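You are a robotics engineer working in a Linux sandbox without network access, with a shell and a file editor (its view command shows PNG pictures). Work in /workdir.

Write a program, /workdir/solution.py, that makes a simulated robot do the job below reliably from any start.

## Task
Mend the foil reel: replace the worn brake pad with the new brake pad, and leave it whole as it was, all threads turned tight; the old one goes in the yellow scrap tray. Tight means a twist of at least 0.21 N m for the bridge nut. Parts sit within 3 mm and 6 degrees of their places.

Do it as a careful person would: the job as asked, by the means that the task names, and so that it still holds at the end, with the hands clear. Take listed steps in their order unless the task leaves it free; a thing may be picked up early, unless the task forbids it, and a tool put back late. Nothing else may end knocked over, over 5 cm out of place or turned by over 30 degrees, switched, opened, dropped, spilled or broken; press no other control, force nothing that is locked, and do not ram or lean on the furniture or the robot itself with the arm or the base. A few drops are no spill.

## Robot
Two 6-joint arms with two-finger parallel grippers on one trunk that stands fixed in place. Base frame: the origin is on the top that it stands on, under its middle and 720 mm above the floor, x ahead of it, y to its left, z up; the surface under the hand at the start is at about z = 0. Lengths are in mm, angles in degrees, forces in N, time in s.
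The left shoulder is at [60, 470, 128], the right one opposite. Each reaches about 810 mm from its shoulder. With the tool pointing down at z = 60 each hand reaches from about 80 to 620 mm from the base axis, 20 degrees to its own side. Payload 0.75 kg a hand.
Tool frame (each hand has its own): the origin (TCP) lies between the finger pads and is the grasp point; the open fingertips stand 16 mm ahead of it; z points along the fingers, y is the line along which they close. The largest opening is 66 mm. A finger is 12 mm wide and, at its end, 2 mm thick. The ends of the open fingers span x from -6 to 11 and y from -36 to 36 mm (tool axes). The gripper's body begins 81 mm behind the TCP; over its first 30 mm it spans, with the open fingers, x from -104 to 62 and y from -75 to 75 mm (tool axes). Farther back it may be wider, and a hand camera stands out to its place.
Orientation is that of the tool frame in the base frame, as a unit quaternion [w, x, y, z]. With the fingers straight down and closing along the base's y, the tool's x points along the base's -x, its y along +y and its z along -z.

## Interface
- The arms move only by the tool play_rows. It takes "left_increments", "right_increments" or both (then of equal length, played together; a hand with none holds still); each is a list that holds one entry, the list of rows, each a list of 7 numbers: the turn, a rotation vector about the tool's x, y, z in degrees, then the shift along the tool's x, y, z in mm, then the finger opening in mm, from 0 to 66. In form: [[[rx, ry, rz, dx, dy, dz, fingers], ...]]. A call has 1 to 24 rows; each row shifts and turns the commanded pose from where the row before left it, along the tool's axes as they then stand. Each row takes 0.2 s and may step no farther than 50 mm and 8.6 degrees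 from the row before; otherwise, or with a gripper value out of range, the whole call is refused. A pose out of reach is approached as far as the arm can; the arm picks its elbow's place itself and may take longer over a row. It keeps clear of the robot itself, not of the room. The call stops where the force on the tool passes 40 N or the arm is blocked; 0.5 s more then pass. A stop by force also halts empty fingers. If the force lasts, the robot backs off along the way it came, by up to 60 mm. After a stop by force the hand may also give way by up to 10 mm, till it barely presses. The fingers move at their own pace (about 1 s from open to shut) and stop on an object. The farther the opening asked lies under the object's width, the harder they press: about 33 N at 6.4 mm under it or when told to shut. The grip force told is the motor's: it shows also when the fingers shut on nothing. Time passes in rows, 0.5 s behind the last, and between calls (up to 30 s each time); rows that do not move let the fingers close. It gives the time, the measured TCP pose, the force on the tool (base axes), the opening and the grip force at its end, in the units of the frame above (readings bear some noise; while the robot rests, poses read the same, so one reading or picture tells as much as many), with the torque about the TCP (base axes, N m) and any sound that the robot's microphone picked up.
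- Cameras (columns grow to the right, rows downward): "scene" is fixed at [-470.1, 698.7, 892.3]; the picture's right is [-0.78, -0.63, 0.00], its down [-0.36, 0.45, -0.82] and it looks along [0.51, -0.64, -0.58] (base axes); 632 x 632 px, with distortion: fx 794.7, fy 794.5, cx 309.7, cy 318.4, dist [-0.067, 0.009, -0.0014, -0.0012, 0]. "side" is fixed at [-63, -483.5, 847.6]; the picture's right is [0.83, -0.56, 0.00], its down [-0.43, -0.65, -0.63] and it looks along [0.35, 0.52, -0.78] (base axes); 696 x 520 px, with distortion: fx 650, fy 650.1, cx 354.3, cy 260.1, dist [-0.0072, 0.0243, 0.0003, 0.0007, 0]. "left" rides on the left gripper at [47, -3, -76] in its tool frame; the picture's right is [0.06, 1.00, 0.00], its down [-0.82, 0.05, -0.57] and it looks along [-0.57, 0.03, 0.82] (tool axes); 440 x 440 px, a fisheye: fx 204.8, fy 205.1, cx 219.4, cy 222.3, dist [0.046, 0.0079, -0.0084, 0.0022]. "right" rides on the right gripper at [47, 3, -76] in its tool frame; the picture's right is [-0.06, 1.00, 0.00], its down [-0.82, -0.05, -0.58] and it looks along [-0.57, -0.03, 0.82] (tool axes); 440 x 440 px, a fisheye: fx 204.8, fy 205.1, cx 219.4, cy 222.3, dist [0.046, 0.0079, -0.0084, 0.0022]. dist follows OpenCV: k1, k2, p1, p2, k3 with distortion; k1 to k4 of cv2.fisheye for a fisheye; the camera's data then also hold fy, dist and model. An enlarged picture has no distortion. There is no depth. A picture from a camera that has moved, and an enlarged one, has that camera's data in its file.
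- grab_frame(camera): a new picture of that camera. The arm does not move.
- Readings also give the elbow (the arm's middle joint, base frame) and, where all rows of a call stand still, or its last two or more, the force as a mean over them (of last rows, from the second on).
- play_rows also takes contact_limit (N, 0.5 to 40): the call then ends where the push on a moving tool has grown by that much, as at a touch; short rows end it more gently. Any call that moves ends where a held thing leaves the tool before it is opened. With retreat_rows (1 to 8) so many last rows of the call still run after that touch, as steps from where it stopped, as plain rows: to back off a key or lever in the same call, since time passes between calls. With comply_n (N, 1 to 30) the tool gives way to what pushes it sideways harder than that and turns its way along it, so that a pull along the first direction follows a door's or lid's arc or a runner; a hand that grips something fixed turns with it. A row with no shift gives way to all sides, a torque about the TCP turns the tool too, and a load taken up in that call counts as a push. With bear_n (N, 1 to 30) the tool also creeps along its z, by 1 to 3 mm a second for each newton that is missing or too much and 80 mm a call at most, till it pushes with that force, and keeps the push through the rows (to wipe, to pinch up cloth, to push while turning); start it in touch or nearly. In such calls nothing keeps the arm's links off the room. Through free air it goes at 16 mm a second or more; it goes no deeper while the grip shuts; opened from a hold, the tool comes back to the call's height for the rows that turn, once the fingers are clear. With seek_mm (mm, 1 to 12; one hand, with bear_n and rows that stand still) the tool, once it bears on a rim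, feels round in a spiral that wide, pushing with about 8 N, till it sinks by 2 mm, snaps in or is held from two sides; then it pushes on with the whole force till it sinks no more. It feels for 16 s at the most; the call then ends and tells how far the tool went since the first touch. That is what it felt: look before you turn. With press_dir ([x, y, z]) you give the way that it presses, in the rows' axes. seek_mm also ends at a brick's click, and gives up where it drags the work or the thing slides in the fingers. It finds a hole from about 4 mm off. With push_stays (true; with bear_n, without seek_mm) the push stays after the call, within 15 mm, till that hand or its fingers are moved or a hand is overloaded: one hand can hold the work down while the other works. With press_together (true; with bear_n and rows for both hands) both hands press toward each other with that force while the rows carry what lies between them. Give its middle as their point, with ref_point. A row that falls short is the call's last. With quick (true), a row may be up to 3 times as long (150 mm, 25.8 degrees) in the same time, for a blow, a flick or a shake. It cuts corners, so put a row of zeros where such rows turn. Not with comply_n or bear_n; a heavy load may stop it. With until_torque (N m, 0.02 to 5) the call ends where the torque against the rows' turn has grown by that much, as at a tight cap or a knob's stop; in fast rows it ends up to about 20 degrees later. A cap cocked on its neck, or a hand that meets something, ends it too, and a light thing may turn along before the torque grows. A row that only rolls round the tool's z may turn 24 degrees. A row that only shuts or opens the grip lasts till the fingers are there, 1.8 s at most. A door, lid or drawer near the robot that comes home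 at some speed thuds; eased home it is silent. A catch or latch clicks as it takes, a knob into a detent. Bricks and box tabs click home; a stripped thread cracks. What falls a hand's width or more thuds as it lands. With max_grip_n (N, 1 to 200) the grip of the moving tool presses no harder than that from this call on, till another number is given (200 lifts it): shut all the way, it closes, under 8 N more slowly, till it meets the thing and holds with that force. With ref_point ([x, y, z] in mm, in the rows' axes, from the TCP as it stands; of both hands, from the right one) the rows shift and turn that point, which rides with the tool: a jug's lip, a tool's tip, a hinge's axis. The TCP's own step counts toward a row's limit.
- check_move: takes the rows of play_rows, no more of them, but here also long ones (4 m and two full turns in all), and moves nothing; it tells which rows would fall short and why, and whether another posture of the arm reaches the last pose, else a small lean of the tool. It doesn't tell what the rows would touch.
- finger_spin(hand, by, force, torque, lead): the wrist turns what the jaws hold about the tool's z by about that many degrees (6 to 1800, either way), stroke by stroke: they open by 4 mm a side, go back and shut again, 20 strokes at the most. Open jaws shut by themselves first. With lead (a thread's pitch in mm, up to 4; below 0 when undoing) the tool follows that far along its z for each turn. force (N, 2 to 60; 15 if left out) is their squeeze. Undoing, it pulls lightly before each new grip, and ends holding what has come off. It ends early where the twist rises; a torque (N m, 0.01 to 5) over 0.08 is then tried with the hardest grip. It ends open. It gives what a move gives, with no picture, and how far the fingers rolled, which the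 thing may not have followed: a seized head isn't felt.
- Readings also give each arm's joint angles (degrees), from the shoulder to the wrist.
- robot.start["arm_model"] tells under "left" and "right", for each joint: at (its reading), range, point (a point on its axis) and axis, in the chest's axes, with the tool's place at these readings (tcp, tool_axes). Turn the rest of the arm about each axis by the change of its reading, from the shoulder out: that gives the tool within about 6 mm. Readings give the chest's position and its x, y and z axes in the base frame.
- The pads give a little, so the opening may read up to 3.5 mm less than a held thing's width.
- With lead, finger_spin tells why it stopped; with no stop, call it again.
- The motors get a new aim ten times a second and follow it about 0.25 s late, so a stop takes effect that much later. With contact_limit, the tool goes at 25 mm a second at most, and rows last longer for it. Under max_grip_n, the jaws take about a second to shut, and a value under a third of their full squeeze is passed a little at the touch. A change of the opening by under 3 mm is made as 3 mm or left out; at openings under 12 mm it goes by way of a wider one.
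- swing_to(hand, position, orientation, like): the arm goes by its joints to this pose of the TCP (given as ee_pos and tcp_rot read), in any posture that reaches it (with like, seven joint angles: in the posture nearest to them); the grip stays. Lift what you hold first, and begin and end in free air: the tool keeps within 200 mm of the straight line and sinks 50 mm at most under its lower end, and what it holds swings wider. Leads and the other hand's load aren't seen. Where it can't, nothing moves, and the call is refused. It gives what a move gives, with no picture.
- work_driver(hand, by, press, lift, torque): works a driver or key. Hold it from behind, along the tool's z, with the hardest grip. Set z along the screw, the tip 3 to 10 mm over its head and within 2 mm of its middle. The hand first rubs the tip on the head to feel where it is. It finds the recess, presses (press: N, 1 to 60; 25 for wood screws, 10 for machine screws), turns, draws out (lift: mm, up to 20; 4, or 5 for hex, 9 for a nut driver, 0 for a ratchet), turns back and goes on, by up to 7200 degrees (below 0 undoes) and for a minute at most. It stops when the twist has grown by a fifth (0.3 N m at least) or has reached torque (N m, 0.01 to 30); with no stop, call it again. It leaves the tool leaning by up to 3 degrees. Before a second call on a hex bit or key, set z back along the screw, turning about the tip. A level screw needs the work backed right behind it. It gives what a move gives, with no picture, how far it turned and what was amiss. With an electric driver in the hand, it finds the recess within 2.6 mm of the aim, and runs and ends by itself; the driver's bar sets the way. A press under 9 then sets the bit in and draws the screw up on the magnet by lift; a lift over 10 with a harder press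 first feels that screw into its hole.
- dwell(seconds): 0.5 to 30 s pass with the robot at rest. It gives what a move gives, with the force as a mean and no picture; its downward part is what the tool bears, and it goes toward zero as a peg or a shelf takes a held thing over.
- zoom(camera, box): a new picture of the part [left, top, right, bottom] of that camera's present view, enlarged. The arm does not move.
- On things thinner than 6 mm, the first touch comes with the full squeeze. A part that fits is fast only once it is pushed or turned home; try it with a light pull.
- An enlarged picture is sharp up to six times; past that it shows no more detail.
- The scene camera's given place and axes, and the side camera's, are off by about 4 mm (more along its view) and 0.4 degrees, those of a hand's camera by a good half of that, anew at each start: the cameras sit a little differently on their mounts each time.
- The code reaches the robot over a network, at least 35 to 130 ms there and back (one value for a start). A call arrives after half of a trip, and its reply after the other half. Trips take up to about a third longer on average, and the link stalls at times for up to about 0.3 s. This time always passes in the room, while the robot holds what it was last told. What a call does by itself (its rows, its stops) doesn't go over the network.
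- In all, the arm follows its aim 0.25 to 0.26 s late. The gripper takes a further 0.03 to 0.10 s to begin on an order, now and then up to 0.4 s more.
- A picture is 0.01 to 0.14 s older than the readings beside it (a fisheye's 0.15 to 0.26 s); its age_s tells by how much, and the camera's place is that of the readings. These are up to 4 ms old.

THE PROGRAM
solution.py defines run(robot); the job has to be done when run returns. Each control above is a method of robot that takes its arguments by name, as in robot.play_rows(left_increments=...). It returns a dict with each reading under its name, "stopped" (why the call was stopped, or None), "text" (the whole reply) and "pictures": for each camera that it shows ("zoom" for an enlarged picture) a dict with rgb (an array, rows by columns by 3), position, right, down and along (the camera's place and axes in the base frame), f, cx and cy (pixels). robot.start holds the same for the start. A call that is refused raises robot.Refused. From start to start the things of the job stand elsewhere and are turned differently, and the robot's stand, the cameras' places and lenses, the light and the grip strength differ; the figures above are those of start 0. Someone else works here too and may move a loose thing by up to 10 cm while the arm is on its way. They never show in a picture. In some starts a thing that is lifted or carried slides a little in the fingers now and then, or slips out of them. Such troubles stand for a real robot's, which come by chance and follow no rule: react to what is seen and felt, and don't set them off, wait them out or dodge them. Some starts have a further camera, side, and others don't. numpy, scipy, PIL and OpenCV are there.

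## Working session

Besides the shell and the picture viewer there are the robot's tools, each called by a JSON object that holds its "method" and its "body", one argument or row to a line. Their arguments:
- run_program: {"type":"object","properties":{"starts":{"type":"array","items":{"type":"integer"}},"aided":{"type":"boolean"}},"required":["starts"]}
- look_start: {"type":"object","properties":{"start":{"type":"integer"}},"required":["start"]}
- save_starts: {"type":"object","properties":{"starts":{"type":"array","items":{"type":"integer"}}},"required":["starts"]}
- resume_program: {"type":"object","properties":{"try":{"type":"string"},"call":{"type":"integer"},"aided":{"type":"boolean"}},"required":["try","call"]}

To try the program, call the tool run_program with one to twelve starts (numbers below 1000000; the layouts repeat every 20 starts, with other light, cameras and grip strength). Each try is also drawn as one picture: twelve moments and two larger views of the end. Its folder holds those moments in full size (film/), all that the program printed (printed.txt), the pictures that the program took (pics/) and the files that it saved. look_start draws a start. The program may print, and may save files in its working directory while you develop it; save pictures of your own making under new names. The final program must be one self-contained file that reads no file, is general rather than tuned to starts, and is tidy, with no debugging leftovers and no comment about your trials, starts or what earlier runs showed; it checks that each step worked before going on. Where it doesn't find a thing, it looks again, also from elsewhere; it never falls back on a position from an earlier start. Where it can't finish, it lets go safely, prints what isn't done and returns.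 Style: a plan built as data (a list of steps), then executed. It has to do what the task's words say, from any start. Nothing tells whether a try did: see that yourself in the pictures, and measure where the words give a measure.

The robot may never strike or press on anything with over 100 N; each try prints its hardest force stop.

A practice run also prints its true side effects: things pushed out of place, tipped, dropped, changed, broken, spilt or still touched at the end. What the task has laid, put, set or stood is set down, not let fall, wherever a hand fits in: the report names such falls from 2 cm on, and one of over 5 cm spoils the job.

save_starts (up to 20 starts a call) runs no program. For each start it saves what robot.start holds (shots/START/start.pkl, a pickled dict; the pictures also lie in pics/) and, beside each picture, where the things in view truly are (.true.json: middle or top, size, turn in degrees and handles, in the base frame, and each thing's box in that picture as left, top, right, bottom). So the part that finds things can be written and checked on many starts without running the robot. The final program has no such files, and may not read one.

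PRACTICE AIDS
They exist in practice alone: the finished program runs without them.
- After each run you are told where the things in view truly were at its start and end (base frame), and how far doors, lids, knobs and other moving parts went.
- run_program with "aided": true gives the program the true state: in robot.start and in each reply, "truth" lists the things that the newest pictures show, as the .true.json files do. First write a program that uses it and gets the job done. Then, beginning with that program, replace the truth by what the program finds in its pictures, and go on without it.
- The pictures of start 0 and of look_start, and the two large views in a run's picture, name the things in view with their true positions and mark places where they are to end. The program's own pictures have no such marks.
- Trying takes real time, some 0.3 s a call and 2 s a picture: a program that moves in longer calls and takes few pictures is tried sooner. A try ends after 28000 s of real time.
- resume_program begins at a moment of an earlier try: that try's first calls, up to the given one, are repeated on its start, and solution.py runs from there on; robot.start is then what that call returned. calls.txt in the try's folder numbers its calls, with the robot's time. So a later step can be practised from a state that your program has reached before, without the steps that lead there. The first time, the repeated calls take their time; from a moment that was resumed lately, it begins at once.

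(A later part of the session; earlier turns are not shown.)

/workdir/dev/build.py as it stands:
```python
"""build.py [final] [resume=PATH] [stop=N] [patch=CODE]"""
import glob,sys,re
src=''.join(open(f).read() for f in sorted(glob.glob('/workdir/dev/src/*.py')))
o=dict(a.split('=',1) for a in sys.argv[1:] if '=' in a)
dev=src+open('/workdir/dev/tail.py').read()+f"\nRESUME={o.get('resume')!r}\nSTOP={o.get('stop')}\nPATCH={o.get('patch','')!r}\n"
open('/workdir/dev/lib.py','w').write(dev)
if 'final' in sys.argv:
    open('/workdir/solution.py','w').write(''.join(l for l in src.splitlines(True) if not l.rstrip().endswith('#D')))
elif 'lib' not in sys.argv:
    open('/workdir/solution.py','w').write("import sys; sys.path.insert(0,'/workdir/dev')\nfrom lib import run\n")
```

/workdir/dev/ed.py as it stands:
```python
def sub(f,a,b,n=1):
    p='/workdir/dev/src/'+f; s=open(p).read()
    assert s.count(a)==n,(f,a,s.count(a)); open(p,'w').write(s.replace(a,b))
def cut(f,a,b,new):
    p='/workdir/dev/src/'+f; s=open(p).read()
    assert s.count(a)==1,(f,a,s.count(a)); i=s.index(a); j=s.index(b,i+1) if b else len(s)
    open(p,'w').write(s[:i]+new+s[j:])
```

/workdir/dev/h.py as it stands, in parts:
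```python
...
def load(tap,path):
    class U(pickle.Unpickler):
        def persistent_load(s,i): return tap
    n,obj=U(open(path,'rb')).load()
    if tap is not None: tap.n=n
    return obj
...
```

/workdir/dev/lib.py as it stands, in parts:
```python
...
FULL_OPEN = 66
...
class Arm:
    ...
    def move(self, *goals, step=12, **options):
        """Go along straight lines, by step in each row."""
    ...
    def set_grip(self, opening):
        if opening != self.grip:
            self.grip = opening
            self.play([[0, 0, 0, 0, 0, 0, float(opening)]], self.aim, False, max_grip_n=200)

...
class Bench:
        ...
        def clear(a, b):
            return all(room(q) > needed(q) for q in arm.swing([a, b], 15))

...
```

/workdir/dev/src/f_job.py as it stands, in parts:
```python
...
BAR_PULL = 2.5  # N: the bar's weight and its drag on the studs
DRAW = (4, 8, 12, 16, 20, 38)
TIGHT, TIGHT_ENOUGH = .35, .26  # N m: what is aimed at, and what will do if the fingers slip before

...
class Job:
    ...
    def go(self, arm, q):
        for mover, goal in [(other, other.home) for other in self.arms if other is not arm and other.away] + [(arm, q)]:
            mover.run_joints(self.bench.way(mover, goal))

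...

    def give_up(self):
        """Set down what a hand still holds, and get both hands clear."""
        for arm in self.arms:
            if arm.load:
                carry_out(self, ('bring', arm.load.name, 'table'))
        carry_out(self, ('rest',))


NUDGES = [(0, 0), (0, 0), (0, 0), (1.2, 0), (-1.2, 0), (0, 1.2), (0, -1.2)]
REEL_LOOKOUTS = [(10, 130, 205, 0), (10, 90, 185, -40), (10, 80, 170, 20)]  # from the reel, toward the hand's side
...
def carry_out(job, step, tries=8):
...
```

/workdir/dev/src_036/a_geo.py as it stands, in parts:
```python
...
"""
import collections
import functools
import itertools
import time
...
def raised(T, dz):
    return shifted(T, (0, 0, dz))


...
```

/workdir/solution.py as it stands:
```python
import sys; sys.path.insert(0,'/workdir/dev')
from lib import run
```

```bash
cd /workdir; cat > /tmp/e12.py <<'EOF'
import sys; sys.path.insert(0,'/workdir/dev')
from ed import *
sub('f_job.py',"DRAW = (4, 8, 12, 16, 20, 38)\n","DRAW = (4, 8, 12, 16, 20, 38)  # the heights at which the bar is looked at on its way off the studs\n")
cut('f_job.py',"    def give_up(self)","NUDGES = ",'''    def unload(self):
        """Lower what a hand still holds till it touches something, and let go."""
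        for arm in self.arms:
            if arm.load:
                with contextlib.suppress(Trouble):
                    height = (arm.pose @ arm.load.hold)[2, 3]
                    arm.move(raised(arm.pose, -height), step=4, free=False, contact_limit=20)
                arm.load.where = arm.load = self.stance = None
                arm.set_grip(FULL_OPEN)
                arm.move(raised(arm.pose, 50), step=8)

    def give_up(self):
        """Set down what a hand still holds, on a free spot if it can, and get both hands clear."""
        steps = [('bring', arm.load.name, 'table') for arm in self.arms if arm.load]
        for step in steps + [('unload',), ('rest',)]:
            carry_out(self, step, 3)


''')
sub('a_geo.py',"import collections\n","import collections\nimport contextlib\n")
EOF
python /tmp/e12.py; python dev/build.py; nproc; cd dev; time (seq 0 19 | xargs -P 4 -n 1 sh -c 'python tp.py $0 > /tmp/tp_$0.txt 2>&1'); cat /tmp/tp_*.txt | grep -i 'FAIL\|total\|Error\|RELAY'; grep -h bridge /tmp/tp_{2,15,19,14,18}.txt
```

```text
2
0 total 19s
1 total 25s
10 total 22s
11 bring worn pad tray        take l c13.5 yaw -180 pitch -17 roll  0 at(230,50,-0) r42 RELAY | put l c 2.1 yaw  -70 pitch -17 roll  0 at(340,-60,110) r22 take r c 3.9 yaw  110 pitch   0 roll  0 at(340,-60,110) r38 | put r c 2.4 yaw  -32 pitch   0 roll  0 at(147,-157,-32) r24 7.3s
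11 total 18s
12 total 18s
13 total 15s
14 total 17s
15 total 35s
16 total 20s
17 total 22s
18 total 16s
19 total 29s
2 total 31s
3 total 18s
4 total 15s
5 total 16s
6 total 14s
7 total 15s
8 total 22s
9 total 12s
 2 bring bridge bar table     take l c47.5 yaw   90 pitch  42 roll  4 at(130,-0,0) r30 (42, 90, -4, 15) | put l c 0.4 yaw   90 pitch  42 roll  0 at(240,20,-0) r12 cant0 q0 58.1 10.3s
 2 bring bridge bar reel      take l c32.7 yaw   90 pitch  42 roll  0 at(240,20,-0) r19 (42, 90, 0, 25) | put l c15.6 yaw   90 pitch  42 roll  4 at(130,0,-0) r10 cant4 q0 74.8 0.8s
15 bring bridge bar table     take l c28.0 yaw   90 pitch  42 roll  0 at(130,50,-0) r35 (42, 90, 0, 15) | put l c 0.1 yaw   60 pitch  42 roll  0 at(280,380,-30) r25 cant0 q0 -9.3 9.8s
15 bring bridge bar reel      take l c19.6 yaw   60 pitch  42 roll  0 at(280,380,-30) r27 (42, 90, 0, 25) | put l c 2.7 yaw   90 pitch  42 roll  0 at(130,50,-0) r24 cant0 q0 74.4 1.4s
19 bring bridge bar table     take l c47.5 yaw   90 pitch  42 roll  4 at(130,-0,0) r36 (42, 90, -4, 15) | put l c 0.1 yaw  -60 pitch  42 roll  0 at(360,300,-150) r41 cant-0 q0 39.1 10.1s
19 bring bridge bar reel      take l c32.4 yaw  -60 pitch  42 roll  0 at(360,300,-150) r29 (42, 90, 0, 25) | put l c15.6 yaw   90 pitch  42 roll  4 at(130,0,-0) r38 cant4 q0 74.8 2.5s
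14 bring bridge bar table     take l c15.9 yaw   90 pitch  12 roll  0 at(180,0,-0) r28 (12, 90, 0, 0) | put l c 1.1 yaw   -0 pitch  12 roll  0 at(320,300,-90) r19 cant0 q0 29.0 1.7s
14 bring bridge bar reel      take l c 7.6 yaw   -0 pitch  12 roll  0 at(320,300,-90) r27 (12, 90, 0, 0) | put l c 2.5 yaw   90 pitch  12 roll  0 at(180,0,-0) r19 cant0 q0 74.2 0.5s
18 bring bridge bar table     take r c15.3 yaw  -90 pitch  12 roll  0 at(180,0,0) r19 (12, -90, 0, 0) | put r c 1.1 yaw -180 pitch  12 roll  0 at(340,-260,-90) r46 cant0 q0 42.0 1.6s
18 bring bridge bar reel      take r c 7.6 yaw -180 pitch  12 roll  0 at(340,-260,-90) r43 (12, -90, 0, 0) | put r c 2.6 yaw  -90 pitch  12 roll  0 at(180,0,-0) r46 cant0 q0 74.2 0.7s
real	3m40.511s
user	6m52.114s
sys	0m5.220s
```

```bash
cd /workdir; python dev/build.py final; awk 'length>120' solution.py; wc solution.py; python -c "
import solution"; python -m pyflakes solution.py 2>&1 | head; grep -n 'log(\|note(\|truly\|trace(\|keep(' solution.py
```

```text
 1760 10210 82372 solution.py
python3.13: No module named pyflakes
786:        """The readings at which the tool truly stands at goal, or None if it can't."""
833:        """How a thing that truly stands at place seems to move, in its own axes, with each error."""
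```

{"method": "run_program", "body": {
  "starts": [199]
}}

```text
start 199: the program ran to its end; ended at 1767 s after 862 calls; force stops 0; side effects: none; picture: runs/040_start199/film.png
truly, at the start (base frame, mm): new brake pad middle [172.0, 193.0, 5.0], turned -96.0 degrees; reel hub middle [130.0, 0.0, 54.0], turned -90.0 degrees; narrow foil roll middle [130.0, 0.0, 57.0], turned -90.0 degrees; reel flange middle [130.0, 0.0, 89.0], turned -90.0 degrees; brake spring middle [130.0, 0.0, 104.0], turned -90.0 degrees; bridge bar middle [130.0, 0.0, 117.0], turned -90.0 degrees; bridge nut middle [130.0, 80.0, 129.0], turned -90.0 degrees; bridge nut middle [130.0, -80.0, 129.0], turned -90.0 degrees; worn brake pad middle [130.0, 0.0, 23.0], turned -90.0 degrees; yellow scrap tray top [49.0, -178.0, 4.0], turned -101.0 degrees; leaflet middle [335.0, -86.0, 133.0], turned -83.0 degrees; yellow scrap tray middle [49.0, -178.0, 14.0], turned -101.0 degrees
truly, at the end (base frame, mm): new brake pad middle [130.0, 0.0, 23.0], turned -97.0 degrees; reel hub middle [130.0, 0.0, 54.0], turned -93.0 degrees; narrow foil roll middle [131.0, 0.0, 57.0], turned -90.0 degrees; reel flange middle [130.0, 0.0, 89.0], turned -91.0 degrees; brake spring middle [130.0, 0.0, 104.0], turned -91.0 degrees; bridge bar middle [131.0, 0.0, 117.0], turned -90.0 degrees; bridge nut middle [130.0, 80.0, 128.0], turned -162.0 degrees; bridge nut middle [130.0, -80.0, 128.0], turned -141.0 degrees; worn brake pad middle [57.0, -179.0, 9.0], turned -102.0 degrees; yellow scrap tray top [49.0, -173.0, 4.0], turned -101.0 degrees; leaflet middle [335.0, -86.0, 133.0], turned -83.0 degrees; yellow scrap tray middle [49.0, -173.0, 14.0], turned -101.0 degrees
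the left nut is tight at 0.45 N m
the right nut is tight at 0.43 N m
The reel is mended.
```

View /workdir/runs/040_start199/film.png

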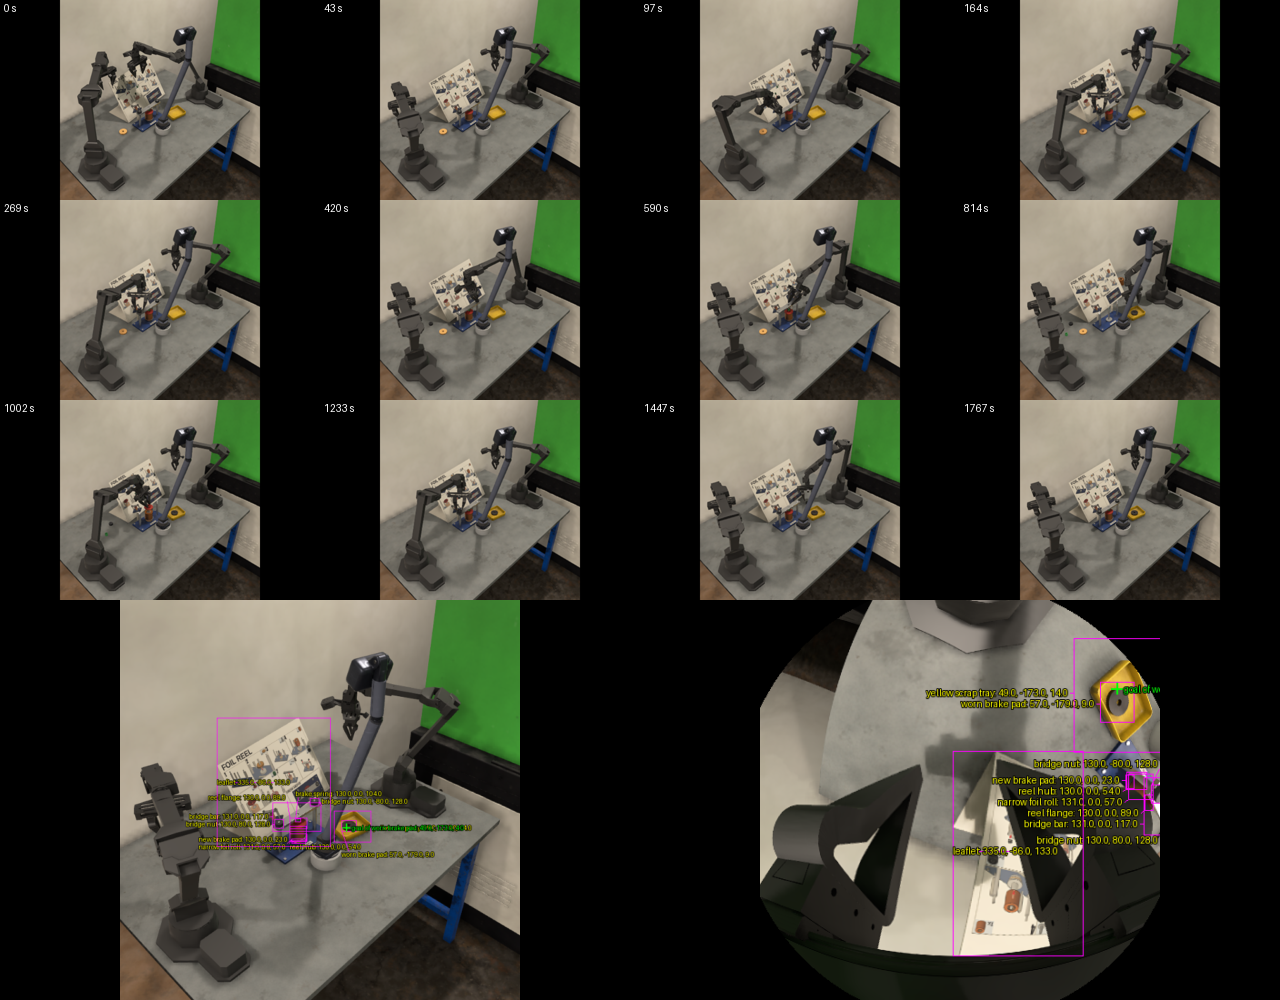

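```bash
cd /workdir; cp solution.py dev/final_040.py; python dev/build.py; cat solution.py
```

```text
import sys; sys.path.insert(0,'/workdir/dev')
from lib import run
```

```bash
cd /workdir; for d in runs/023_* runs/024_* runs/027_* runs/033_* runs/040_*; do echo $d $(stat -c %y $d/ck_01.pkl 2>/dev/null| cut -c12-19) $(stat -c %y $d/calls.txt | cut -c12-19) $(stat -c %y $d/film.png | cut -c12-19) $(wc -l < $d/calls.txt) $(ls $d/pics | wc -l); done; ls -la --time-style=full-iso runs/040_start199/pics | sed -n '4p;40p;100p;200p;$p'; ls -la --time-style=full-iso runs/040_start199 ; df -h /workdir | tail -1; uptime
```

```text
runs/023_start100 06:42:35 00:00:00 00:00:00 640 234
runs/023_start102 06:42:47 00:00:00 00:00:00 916 242
runs/023_start108 06:42:26 00:00:00 00:00:00 635 236
runs/023_start111 06:53:44 00:00:00 00:00:00 836 352
runs/023_start112 06:42:51 00:00:00 00:00:00 641 220
runs/023_start114 06:42:43 00:00:00 00:00:00 725 264
runs/023_start115 06:42:13 00:00:00 00:00:00 1622 808
runs/023_start119 06:42:23 00:00:00 00:00:00 916 236
runs/024_start121 08:33:36 00:00:00 00:00:00 747 222
runs/024_start123 08:33:36 00:00:00 00:00:00 678 236
runs/024_start124 08:33:31 00:00:00 00:00:00 656 220
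runs/024_start125 08:33:32 00:00:00 00:00:00 651 220
runs/024_start127 08:33:29 00:00:00 00:00:00 624 220
runs/024_start129 08:33:29 00:00:00 00:00:00 655 234
runs/027_start142 10:42:34 00:00:00 00:00:00 812 272
runs/027_start150 10:42:32 00:00:00 00:00:00 671 234
runs/027_start153 10:42:34 00:00:00 00:00:00 667 220
runs/027_start155 10:42:33 00:00:00 00:00:00 847 226
runs/027_start156 00:00:00 00:00:00 644 722
runs/027_start157 10:42:34 00:00:00 00:00:00 715 234
runs/027_start158 10:42:13 00:00:00 00:00:00 645 220
runs/027_start159 10:42:02 00:00:00 00:00:00 880 238
runs/033_start162 13:06:29 00:00:00 00:00:00 838 220
runs/033_start171 13:06:16 00:00:00 00:00:00 654 244
runs/033_start174 13:06:27 00:00:00 00:00:00 616 220
runs/033_start175 13:06:14 00:00:00 00:00:00 829 220
runs/033_start176 13:06:24 00:00:00 00:00:00 659 234
runs/033_start179 13:06:08 00:00:00 00:00:00 258 60
runs/040_start199 00:00:00 00:00:00 862 234
-rw-r--r-- 1 agent agent    269 1970-01-01 00:00:00.000000000 +0000 000_left.json
-rw-r--r-- 1 agent agent    268 1970-01-01 00:00:00.000000000 +0000 039_left.json
-rw-r--r-- 1 agent agent    268 1970-01-01 00:00:00.000000000 +0000 373_right.json
-rw-r--r-- 1 agent agent    272 1970-01-01 00:00:00.000000000 +0000 630_right.json
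-rw-r--r-- 1 agent agent 247191 1970-01-01 00:00:00.000000000 +0000 923_right.png
total 1108
drwxr-xr-x  4 agent agent   4096 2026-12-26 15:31:50.421438411 +0000 .
drwxr-xr-x 82 agent agent   4096 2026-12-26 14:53:12.473542508 +0000 ..
-rw-r--r--  1 agent agent  19270 1970-01-01 00:00:00.000000000 +0000 calls.txt
drwxr-xr-x  2 agent agent   4096 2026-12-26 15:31:50.293438417 +0000 film
-rw-r--r--  1 agent agent 995843 1970-01-01 00:00:00.000000000 +0000 film.png
drwxr-xr-x  2 agent agent  12288 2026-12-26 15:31:03.738000572 +0000 pics
-rw-r--r--  1 agent agent     89 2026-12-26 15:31:06.306100159 +0000 printed.txt
-rw-r--r--  1 agent agent  82372 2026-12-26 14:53:12.481751718 +0000 solution.py
/dev/vda        252G  6.0G   76G   8% /
 15:32:23 up 12:00,  0 users,  load average: 0.12, 0.05, 0.09
```

{"method": "run_program", "body": {
  "starts": [202,215,219,201,203,204,205,206,207,208,209,210],
  "aided": true
}}

```text
start 202: the program ran to its end; ended at 1731 s after 862 calls; force stops 0; side effects: none; picture: runs/041_start202/film.png
truly, at the start (base frame, mm): new brake pad middle [170.0, 214.0, 5.0], turned 61.0 degrees; reel hub middle [130.0, 0.0, 54.0], turned -90.0 degrees; narrow foil roll middle [130.0, 0.0, 57.0], turned -90.0 degrees; reel flange middle [130.0, 0.0, 89.0], turned -90.0 degrees; bridge bar middle [130.0, 0.0, 117.0], turned -90.0 degrees; bridge nut middle [130.0, 80.0, 129.0], turned -90.0 degrees; bridge nut middle [130.0, -80.0, 129.0], turned -90.0 degrees; yellow scrap tray top [122.0, -198.0, 4.0], turned -162.0 degrees; leaflet middle [397.0, -55.0, 133.0], turned -90.0 degrees; yellow scrap tray middle [122.0, -198.0, 14.0], turned -162.0 degrees
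truly, at the end (base frame, mm): new brake pad middle [130.0, 0.0, 23.0], turned 61.0 degrees; reel hub middle [130.0, 0.0, 54.0], turned -90.0 degrees; narrow foil roll middle [131.0, 0.0, 57.0], turned -90.0 degrees; reel flange middle [130.0, 0.0, 89.0], turned -89.0 degrees; brake spring middle [130.0, 1.0, 104.0], turned -65.0 degrees; bridge bar middle [130.0, 1.0, 117.0], turned -90.0 degrees; bridge nut middle [130.0, 80.0, 128.0], turned -153.0 degrees; bridge nut middle [130.0, -80.0, 128.0], turned -134.0 degrees; worn brake pad middle [122.0, -197.0, 9.0], turned -162.0 degrees; yellow scrap tray top [121.0, -198.0, 4.0], turned -162.0 degrees; yellow scrap tray middle [121.0, -198.0, 14.0], turned -162.0 degrees; leaflet middle [397.0, -55.0, 133.0], turned -90.0 degrees
bring spring reel: the spring is not where it was
the left nut is tight at 0.50 N m
the right nut is tight at 0.40 N m
The reel is mended. cpu 77

start 215: the program ran to its end; ended at 1697 s after 849 calls; force stops 0; side effects: none; picture: runs/041_start215/film.png
truly, at the start (base frame, mm): new brake pad middle [39.0, 197.0, 5.0], turned -27.0 degrees; reel hub middle [130.0, 50.0, 54.0], turned -90.0 degrees; narrow foil roll middle [130.0, 50.0, 57.0], turned -90.0 degrees; reel flange middle [130.0, 50.0, 89.0], turned -90.0 degrees; brake spring middle [130.0, 50.0, 104.0], turned -90.0 degrees; bridge bar middle [130.0, 50.0, 117.0], turned -90.0 degrees; bridge nut middle [130.0, 130.0, 129.0], turned -90.0 degrees; bridge nut middle [130.0, -30.0, 129.0], turned -90.0 degrees; worn brake pad middle [130.0, 50.0, 23.0], turned -90.0 degrees; yellow scrap tray top [58.0, -145.0, 4.0], turned -115.0 degrees; leaflet middle [361.0, 33.0, 133.0], turned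 -77.0 degrees
truly, at the end (base frame, mm): new brake pad middle [130.0, 50.0, 23.0], turned -17.0 degrees; reel hub middle [130.0, 50.0, 54.0], turned -102.0 degrees; narrow foil roll middle [130.0, 51.0, 57.0], turned -89.0 degrees; reel flange middle [130.0, 50.0, 89.0], turned -89.0 degrees; brake spring middle [130.0, 49.0, 104.0], turned -93.0 degrees; bridge bar middle [130.0, 49.0, 117.0], turned -90.0 degrees; bridge nut middle [130.0, 130.0, 128.0], turned -133.0 degrees; bridge nut middle [130.0, -30.0, 128.0], turned -118.0 degrees; worn brake pad middle [58.0, -146.0, 9.0], turned -114.0 degrees; yellow scrap tray top [58.0, -143.0, 4.0], turned -115.0 degrees; yellow scrap tray middle [58.0, -143.0, 14.0], turned -115.0 degrees; leaflet middle [361.0, 33.0, 133.0], turned -77.0 degrees
the left nut is tight at 0.42 N m
the right nut is tight at 0.35 N m
The reel is mended. cpu 78

start 219: the program ran to its end; ended at 1712 s after 859 calls; force stops 0; side effects: none; picture: runs/041_start219/film.png
truly, at the start (base frame, mm): new brake pad middle [172.0, 193.0, 5.0], turned -96.0 degrees; reel hub middle [130.0, 0.0, 54.0], turned -90.0 degrees; narrow foil roll middle [130.0, 0.0, 57.0], turned -90.0 degrees; reel flange middle [130.0, 0.0, 89.0], turned -90.0 degrees; bridge bar middle [130.0, 0.0, 117.0], turned -90.0 degrees; bridge nut middle [130.0, 80.0, 129.0], turned -90.0 degrees; bridge nut middle [130.0, -80.0, 129.0], turned -90.0 degrees; yellow scrap tray top [49.0, -178.0, 4.0], turned -101.0 degrees; leaflet middle [335.0, -86.0, 133.0], turned -83.0 degrees; yellow scrap tray middle [49.0, -178.0, 14.0], turned -101.0 degrees
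truly, at the end (base frame, mm): new brake pad middle [130.0, 0.0, 23.0], turned -97.0 degrees; reel hub middle [130.0, -1.0, 54.0], turned -94.0 degrees; narrow foil roll middle [130.0, -1.0, 57.0], turned -90.0 degrees; reel flange middle [130.0, 0.0, 89.0], turned -86.0 degrees; bridge bar middle [130.0, 1.0, 117.0], turned -90.0 degrees; bridge nut middle [130.0, 80.0, 128.0], turned -75.0 degrees; bridge nut middle [130.0, -80.0, 128.0], turned -116.0 degrees; worn brake pad middle [52.0, -180.0, 9.0], turned -100.0 degrees; yellow scrap tray top [49.0, -177.0, 4.0], turned -101.0 degrees; leaflet middle [335.0, -86.0, 133.0], turned -83.0 degrees; yellow scrap tray middle [49.0, -177.0, 14.0], turned -101.0 degrees
the left nut is tight at 0.42 N m
the right nut is tight at 0.38 N m
The reel is mended. cpu 76

start 201: the program ran to its end; ended at 1126 s after 699 calls; force stops 0; side effects: none; picture: runs/041_start201/film.png
truly, at the start (base frame, mm): new brake pad middle [183.0, 218.0, 5.0], turned -61.0 degrees; reel hub middle [180.0, 50.0, 54.0], turned -90.0 degrees; narrow foil roll middle [180.0, 50.0, 57.0], turned -90.0 degrees; reel flange middle [180.0, 50.0, 89.0], turned -90.0 degrees; bridge bar middle [180.0, 50.0, 117.0], turned -90.0 degrees; bridge nut middle [180.0, 130.0, 129.0], turned -90.0 degrees; bridge nut middle [180.0, -30.0, 129.0], turned -90.0 degrees; worn brake pad middle [180.0, 50.0, 23.0], turned -90.0 degrees; yellow scrap tray top [148.0, -190.0, 4.0], turned -98.0 degrees; leaflet middle [367.0, 10.0, 133.0], turned -96.0 degrees; yellow scrap tray middle [148.0, -190.0, 14.0], turned -98.0 degrees
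truly, at the end (base frame, mm): new brake pad middle [180.0, 50.0, 23.0], turned -60.0 degrees; reel hub middle [180.0, 50.0, 54.0], turned -90.0 degrees; narrow foil roll middle [180.0, 50.0, 57.0], turned -90.0 degrees; reel flange middle [180.0, 50.0, 89.0], turned -91.0 degrees; brake spring middle [179.0, 50.0, 104.0], turned -86.0 degrees; bridge bar middle [180.0, 49.0, 117.0], turned -90.0 degrees; bridge nut middle [180.0, 130.0, 128.0], turned -71.0 degrees; bridge nut middle [180.0, -30.0, 128.0], turned -22.0 degrees; worn brake pad middle [147.0, -195.0, 9.0], turned -97.0 degrees; yellow scrap tray top [147.0, -193.0, 4.0], turned -98.0 degrees; yellow scrap tray middle [147.0, -193.0, 14.0], turned -98.0 degrees; leaflet middle [367.0, 10.0, 133.0], turned -96.0 degrees
the left nut is tight at 0.52 N m
the right nut is tight at 0.36 N m
The reel is mended. cpu 64

start 203: the program ran to its end; ended at 1007 s after 645 calls; force stops 0; side effects: none; picture: runs/041_start203/film.png
truly, at the start (base frame, mm): new brake pad middle [143.0, 225.0, 5.0], turned 41.0 degrees; reel hub middle [280.0, 50.0, 54.0], turned -90.0 degrees; narrow foil roll middle [280.0, 50.0, 57.0], turned -90.0 degrees; reel flange middle [280.0, 50.0, 89.0], turned -90.0 degrees; bridge bar middle [280.0, 50.0, 117.0], turned -90.0 degrees; bridge nut middle [280.0, 130.0, 129.0], turned -90.0 degrees; bridge nut middle [280.0, -30.0, 129.0], turned -90.0 degrees; worn brake pad middle [280.0, 50.0, 23.0], turned -90.0 degrees; yellow scrap tray top [332.0, -201.0, 4.0], turned -104.0 degrees; leaflet middle [494.0, 121.0, 133.0], turned -101.0 degrees; yellow scrap tray middle [332.0, -201.0, 14.0], turned -104.0 degrees
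truly, at the end (base frame, mm): new brake pad middle [280.0, 51.0, 23.0], turned -169.0 degrees; reel hub middle [280.0, 50.0, 54.0], turned -84.0 degrees; narrow foil roll middle [280.0, 50.0, 57.0], turned -90.0 degrees; reel flange middle [280.0, 50.0, 89.0], turned -90.0 degrees; bridge bar middle [280.0, 50.0, 117.0], turned -90.0 degrees; bridge nut middle [280.0, 130.0, 128.0], turned -62.0 degrees; bridge nut middle [280.0, -30.0, 128.0], turned 176.0 degrees; worn brake pad middle [329.0, -201.0, 9.0], turned -103.0 degrees; yellow scrap tray top [332.0, -202.0, 4.0], turned -104.0 degrees; yellow scrap tray middle [332.0, -202.0, 14.0], turned -104.0 degrees; leaflet middle [494.0, 121.0, 133.0], turned -101.0 degrees
the left nut is tight at 0.28 N m
the right nut is tight at 0.31 N m
The reel is mended. cpu 60

start 204: the program ran to its end; ended at 1035 s after 662 calls; force stops 0; side effects: none; picture: runs/041_start204/film.png
truly, at the start (base frame, mm): new brake pad middle [164.0, 114.0, 5.0], turned 102.0 degrees; reel hub middle [280.0, 50.0, 54.0], turned -90.0 degrees; narrow foil roll middle [280.0, 50.0, 57.0], turned -90.0 degrees; reel flange middle [280.0, 50.0, 89.0], turned -90.0 degrees; bridge bar middle [280.0, 50.0, 117.0], turned -90.0 degrees; bridge nut middle [280.0, 130.0, 129.0], turned -90.0 degrees; bridge nut middle [280.0, -30.0, 129.0], turned -90.0 degrees; worn brake pad middle [280.0, 50.0, 23.0], turned -90.0 degrees; yellow scrap tray top [323.0, -156.0, 4.0], turned -74.0 degrees; yellow scrap tray middle [323.0, -156.0, 14.0], turned -74.0 degrees; leaflet middle [568.0, -89.0, 133.0], turned -87.0 degrees
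truly, at the end (base frame, mm): new brake pad middle [280.0, 51.0, 23.0], turned -108.0 degrees; reel hub middle [280.0, 49.0, 54.0], turned -92.0 degrees; narrow foil roll middle [280.0, 49.0, 57.0], turned -90.0 degrees; reel flange middle [280.0, 50.0, 89.0], turned -93.0 degrees; bridge bar middle [280.0, 49.0, 117.0], turned -90.0 degrees; bridge nut middle [280.0, 130.0, 128.0], turned -81.0 degrees; bridge nut middle [280.0, -30.0, 128.0], turned -60.0 degrees; worn brake pad middle [324.0, -159.0, 9.0], turned -69.0 degrees; yellow scrap tray top [327.0, -160.0, 4.0], turned -74.0 degrees; yellow scrap tray middle [327.0, -160.0, 14.0], turned -74.0 degrees
the left nut is tight at 0.42 N m
the right nut is tight at 0.43 N m
The reel is mended. cpu 60

start 205: the program ran to its end; ended at 1061 s after 651 calls; force stops 0; side effects: none; picture: runs/041_start205/film.png
truly, at the start (base frame, mm): new brake pad middle [173.0, 129.0, 5.0], turned 156.0 degrees; reel hub middle [280.0, 50.0, 54.0], turned -90.0 degrees; narrow foil roll middle [280.0, 50.0, 57.0], turned -90.0 degrees; reel flange middle [280.0, 50.0, 89.0], turned -90.0 degrees; brake spring middle [280.0, 50.0, 104.0], turned -90.0 degrees; bridge bar middle [280.0, 50.0, 117.0], turned -90.0 degrees; bridge nut middle [280.0, 130.0, 129.0], turned -90.0 degrees; bridge nut middle [280.0, -30.0, 129.0], turned -90.0 degrees; worn brake pad middle [280.0, 50.0, 23.0], turned -90.0 degrees; yellow scrap tray top [147.0, -102.0, 4.0], turned -92.0 degrees; leaflet middle [459.0, 51.0, 133.0], turned -80.0 degrees; yellow scrap tray middle [147.0, -102.0, 14.0], turned -92.0 degrees
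truly, at the end (base frame, mm): new brake pad middle [280.0, 50.0, 23.0], turned -124.0 degrees; reel hub middle [279.0, 50.0, 54.0], turned -96.0 degrees; narrow foil roll middle [279.0, 50.0, 57.0], turned -91.0 degrees; reel flange middle [280.0, 50.0, 89.0], turned -95.0 degrees; brake spring middle [279.0, 50.0, 104.0], turned -68.0 degrees; bridge bar middle [280.0, 50.0, 117.0], turned -90.0 degrees; bridge nut middle [280.0, 130.0, 128.0], turned -64.0 degrees; bridge nut middle [280.0, -30.0, 128.0], turned 174.0 degrees; worn brake pad middle [147.0, -98.0, 9.0], turned 66.0 degrees; yellow scrap tray top [147.0, -101.0, 4.0], turned -92.0 degrees; yellow scrap tray middle [147.0, -101.0, 14.0], turned -92.0 degrees; leaflet middle [459.0, 51.0, 133.0], turned -80.0 degrees
the left nut is tight at 0.37 N m
the right nut is tight at 0.43 N m
The reel is mended. cpu 58

start 206: the program ran to its end; ended at 1102 s after 666 calls; force stops 0; side effects: none; picture: runs/041_start206/film.png
truly, at the start (base frame, mm): new brake pad middle [230.0, 193.0, 5.0], turned 107.0 degrees; reel hub middle [230.0, 0.0, 54.0], turned -90.0 degrees; narrow foil roll middle [230.0, 0.0, 57.0], turned -90.0 degrees; reel flange middle [230.0, 0.0, 89.0], turned -90.0 degrees; brake spring middle [230.0, 0.0, 104.0], turned -90.0 degrees; bridge bar middle [230.0, 0.0, 117.0], turned -90.0 degrees; bridge nut middle [230.0, 80.0, 129.0], turned -90.0 degrees; bridge nut middle [230.0, -80.0, 129.0], turned -90.0 degrees; worn brake pad middle [230.0, 0.0, 23.0], turned -90.0 degrees; yellow scrap tray top [123.0, -226.0, 4.0], turned -109.0 degrees; leaflet middle [420.0, 75.0, 133.0], turned -80.0 degrees; yellow scrap tray middle [123.0, -226.0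, 14.0], turned -109.0 degrees
truly, at the end (base frame, mm): new brake pad middle [230.0, 0.0, 23.0], turned -134.0 degrees; reel hub middle [230.0, 0.0, 54.0], turned -87.0 degrees; narrow foil roll middle [230.0, 1.0, 57.0], turned -95.0 degrees; reel flange middle [230.0, 0.0, 89.0], turned -93.0 degrees; brake spring middle [230.0, 0.0, 104.0], turned -90.0 degrees; bridge bar middle [230.0, -1.0, 117.0], turned -90.0 degrees; bridge nut middle [230.0, 80.0, 128.0], turned -100.0 degrees; bridge nut middle [230.0, -80.0, 128.0], turned 175.0 degrees; worn brake pad middle [121.0, -225.0, 9.0], turned -109.0 degrees; yellow scrap tray top [123.0, -226.0, 4.0], turned -109.0 degrees; yellow scrap tray middle [123.0, -226.0, 14.0], turned -109.0 degrees; leaflet middle [420.0, 75.0, 133.0], turned -80.0 degrees
the left nut is tight at 0.41 N m
the right nut is tight at 0.33 N m
The reel is mended. cpu 59

start 207: the program ran to its end; ended at 1007 s after 643 calls; force stops 0; side effects: none; picture: runs/041_start207/film.png
truly, at the start (base frame, mm): new brake pad middle [262.0, 179.0, 5.0], turned -129.0 degrees; reel hub middle [180.0, 50.0, 54.0], turned -90.0 degrees; narrow foil roll middle [180.0, 50.0, 57.0], turned -90.0 degrees; reel flange middle [180.0, 50.0, 89.0], turned -90.0 degrees; brake spring middle [180.0, 50.0, 104.0], turned -90.0 degrees; bridge bar middle [180.0, 50.0, 117.0], turned -90.0 degrees; bridge nut middle [180.0, 130.0, 129.0], turned -90.0 degrees; bridge nut middle [180.0, -30.0, 129.0], turned -90.0 degrees; worn brake pad middle [180.0, 50.0, 23.0], turned -90.0 degrees; yellow scrap tray top [123.0, -201.0, 4.0], turned -68.0 degrees; leaflet middle [438.0, -7.0, 133.0], turned -89.0 degrees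; yellow scrap tray middle [123.0, -201.0, 14.0], turned -68.0 degrees
truly, at the end (base frame, mm): new brake pad middle [180.0, 49.0, 23.0], turned -170.0 degrees; reel hub middle [180.0, 51.0, 54.0], turned -90.0 degrees; narrow foil roll middle [179.0, 51.0, 57.0], turned -89.0 degrees; reel flange middle [180.0, 50.0, 89.0], turned -92.0 degrees; brake spring middle [180.0, 51.0, 104.0], turned -89.0 degrees; bridge bar middle [180.0, 51.0, 117.0], turned -90.0 degrees; bridge nut middle [180.0, 130.0, 128.0], turned -63.0 degrees; bridge nut middle [180.0, -30.0, 128.0], turned -165.0 degrees; worn brake pad middle [122.0, -202.0, 9.0], turned -68.0 degrees; yellow scrap tray top [123.0, -201.0, 4.0], turned -68.0 degrees; yellow scrap tray middle [123.0, -201.0, 14.0], turned -68.0 degrees
the left nut is tight at 0.41 N m
the right nut is tight at 0.37 N m
The reel is mended. cpu 59

start 208: the program ran to its end; ended at 1033 s after 674 calls; force stops 0; side effects: none; picture: runs/041_start208/film.png
truly, at the start (base frame, mm): new brake pad middle [189.0, 117.0, 5.0], turned 22.0 degrees; reel hub middle [180.0, -50.0, 54.0], turned -90.0 degrees; narrow foil roll middle [180.0, -50.0, 57.0], turned -90.0 degrees; reel flange middle [180.0, -50.0, 89.0], turned -90.0 degrees; brake spring middle [180.0, -50.0, 104.0], turned -90.0 degrees; bridge bar middle [180.0, -50.0, 117.0], turned -90.0 degrees; bridge nut middle [180.0, 30.0, 129.0], turned -90.0 degrees; bridge nut middle [180.0, -130.0, 129.0], turned -90.0 degrees; worn brake pad middle [180.0, -50.0, 23.0], turned -90.0 degrees; yellow scrap tray top [132.0, -276.0, 4.0], turned -96.0 degrees; leaflet middle [397.0, -76.0, 133.0], turned -89.0 degrees; yellow scrap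 tray middle [132.0, -276.0, 14.0], turned -96.0 degrees
truly, at the end (base frame, mm): new brake pad middle [181.0, -50.0, 23.0], turned 22.0 degrees; reel hub middle [180.0, -50.0, 54.0], turned -91.0 degrees; narrow foil roll middle [181.0, -50.0, 57.0], turned -90.0 degrees; reel flange middle [180.0, -50.0, 89.0], turned -89.0 degrees; brake spring middle [180.0, -50.0, 104.0], turned -89.0 degrees; bridge bar middle [181.0, -50.0, 117.0], turned -90.0 degrees; bridge nut middle [180.0, 30.0, 128.0], turned -154.0 degrees; bridge nut middle [180.0, -130.0, 128.0], turned 133.0 degrees; worn brake pad middle [129.0, -277.0, 9.0], turned -96.0 degrees; yellow scrap tray top [132.0, -276.0, 4.0], turned -96.0 degrees; yellow scrap tray middle [132.0, -276.0, 14.0], turned -96.0 degrees; leaflet middle [397.0, -76.0, 133.0], turned -89.0 degrees
bring foil roll reel: the foil roll is not where it was
the left nut is tight at 0.39 N m
the right nut is tight at 0.42 N m
The reel is mended. cpu 62

start 209: the program ran to its end; ended at 1047 s after 650 calls; force stops 0; side effects: none; picture: runs/041_start209/film.png
truly, at the start (base frame, mm): new brake pad middle [144.0, 216.0, 5.0], turned -30.0 degrees; reel hub middle [230.0, 0.0, 54.0], turned -90.0 degrees; narrow foil roll middle [230.0, 0.0, 57.0], turned -90.0 degrees; reel flange middle [230.0, 0.0, 89.0], turned -90.0 degrees; brake spring middle [230.0, 0.0, 104.0], turned -90.0 degrees; bridge bar middle [230.0, 0.0, 117.0], turned -90.0 degrees; bridge nut middle [230.0, 80.0, 129.0], turned -90.0 degrees; bridge nut middle [230.0, -80.0, 129.0], turned -90.0 degrees; worn brake pad middle [230.0, 0.0, 23.0], turned -90.0 degrees; yellow scrap tray top [96.0, -181.0, 4.0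], turned -65.0 degrees; leaflet middle [449.0, 23.0, 133.0], turned -77.0 degrees; yellow scrap tray middle [96.0, -181.0, 14.0], turned -65.0 degrees
truly, at the end (base frame, mm): new brake pad middle [230.0, 0.0, 23.0], turned -31.0 degrees; reel hub middle [229.0, 0.0, 54.0], turned -84.0 degrees; narrow foil roll middle [230.0, 1.0, 57.0], turned -90.0 degrees; reel flange middle [230.0, 0.0, 89.0], turned -90.0 degrees; brake spring middle [230.0, -1.0, 104.0], turned -74.0 degrees; bridge bar middle [230.0, 0.0, 117.0], turned -90.0 degrees; bridge nut middle [230.0, 80.0, 128.0], turned -62.0 degrees; bridge nut middle [230.0, -80.0, 128.0], turned 178.0 degrees; worn brake pad middle [95.0, -178.0, 9.0], turned -75.0 degrees; yellow scrap tray top [95.0, -179.0, 4.0], turned -65.0 degrees; yellow scrap tray middle [95.0, -179.0, 14.0], turned -65.0 degrees; leaflet middle [449.0, 23.0, 133.0], turned -77.0 degrees
the left nut is tight at 0.47 N m
the right nut is tight at 0.42 N m
The reel is mended. cpu 54

start 210: the program ran to its end; ended at 1057 s after 686 calls; force stops 0; side effects: none; picture: runs/041_start210/film.png
truly, at the start (base frame, mm): new brake pad middle [371.0, 192.0, 5.0], turned 148.0 degrees; reel hub middle [180.0, -50.0, 54.0], turned -90.0 degrees; narrow foil roll middle [180.0, -50.0, 57.0], turned -90.0 degrees; reel flange middle [180.0, -50.0, 89.0], turned -90.0 degrees; brake spring middle [180.0, -50.0, 104.0], turned -90.0 degrees; bridge bar middle [180.0, -50.0, 117.0], turned -90.0 degrees; bridge nut middle [180.0, 30.0, 129.0], turned -90.0 degrees; bridge nut middle [180.0, -130.0, 129.0], turned -90.0 degrees; worn brake pad middle [180.0, -50.0, 23.0], turned -90.0 degrees; yellow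 scrap tray top [85.0, -253.0, 4.0], turned -80.0 degrees; leaflet middle [422.0, -143.0, 133.0], turned -83.0 degrees; yellow scrap tray middle [85.0, -253.0, 14.0], turned -80.0 degrees
truly, at the end (base frame, mm): new brake pad middle [180.0, -50.0, 23.0], turned -143.0 degrees; reel hub middle [180.0, -51.0, 54.0], turned -81.0 degrees; narrow foil roll middle [180.0, -51.0, 57.0], turned -96.0 degrees; reel flange middle [180.0, -50.0, 89.0], turned -115.0 degrees; brake spring middle [180.0, -50.0, 104.0], turned -90.0 degrees; bridge bar middle [181.0, -49.0, 117.0], turned -90.0 degrees; bridge nut middle [180.0, 30.0, 128.0], turned -153.0 degrees; bridge nut middle [180.0, -130.0, 128.0], turned 147.0 degrees; worn brake pad middle [84.0, -254.0, 9.0], turned -80.0 degrees; yellow scrap tray top [85.0, -253.0, 4.0], turned -80.0 degrees; yellow scrap tray middle [85.0, -253.0, 14.0], turned -80.0 degrees; leaflet middle [422.0, -143.0, 133.0], turned -83.0 degrees
bring foil roll table: the left arm was stopped in row 14 (left hand): the held thing left the tool
bring hub table: the left arm was stopped in row 8 (left hand): the held thing left the tool
bring flange reel: the flange sticks
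the left nut is tight at 0.38 N m
the right nut is tight at 0.40 N m
The reel is mended. cpu 61
```

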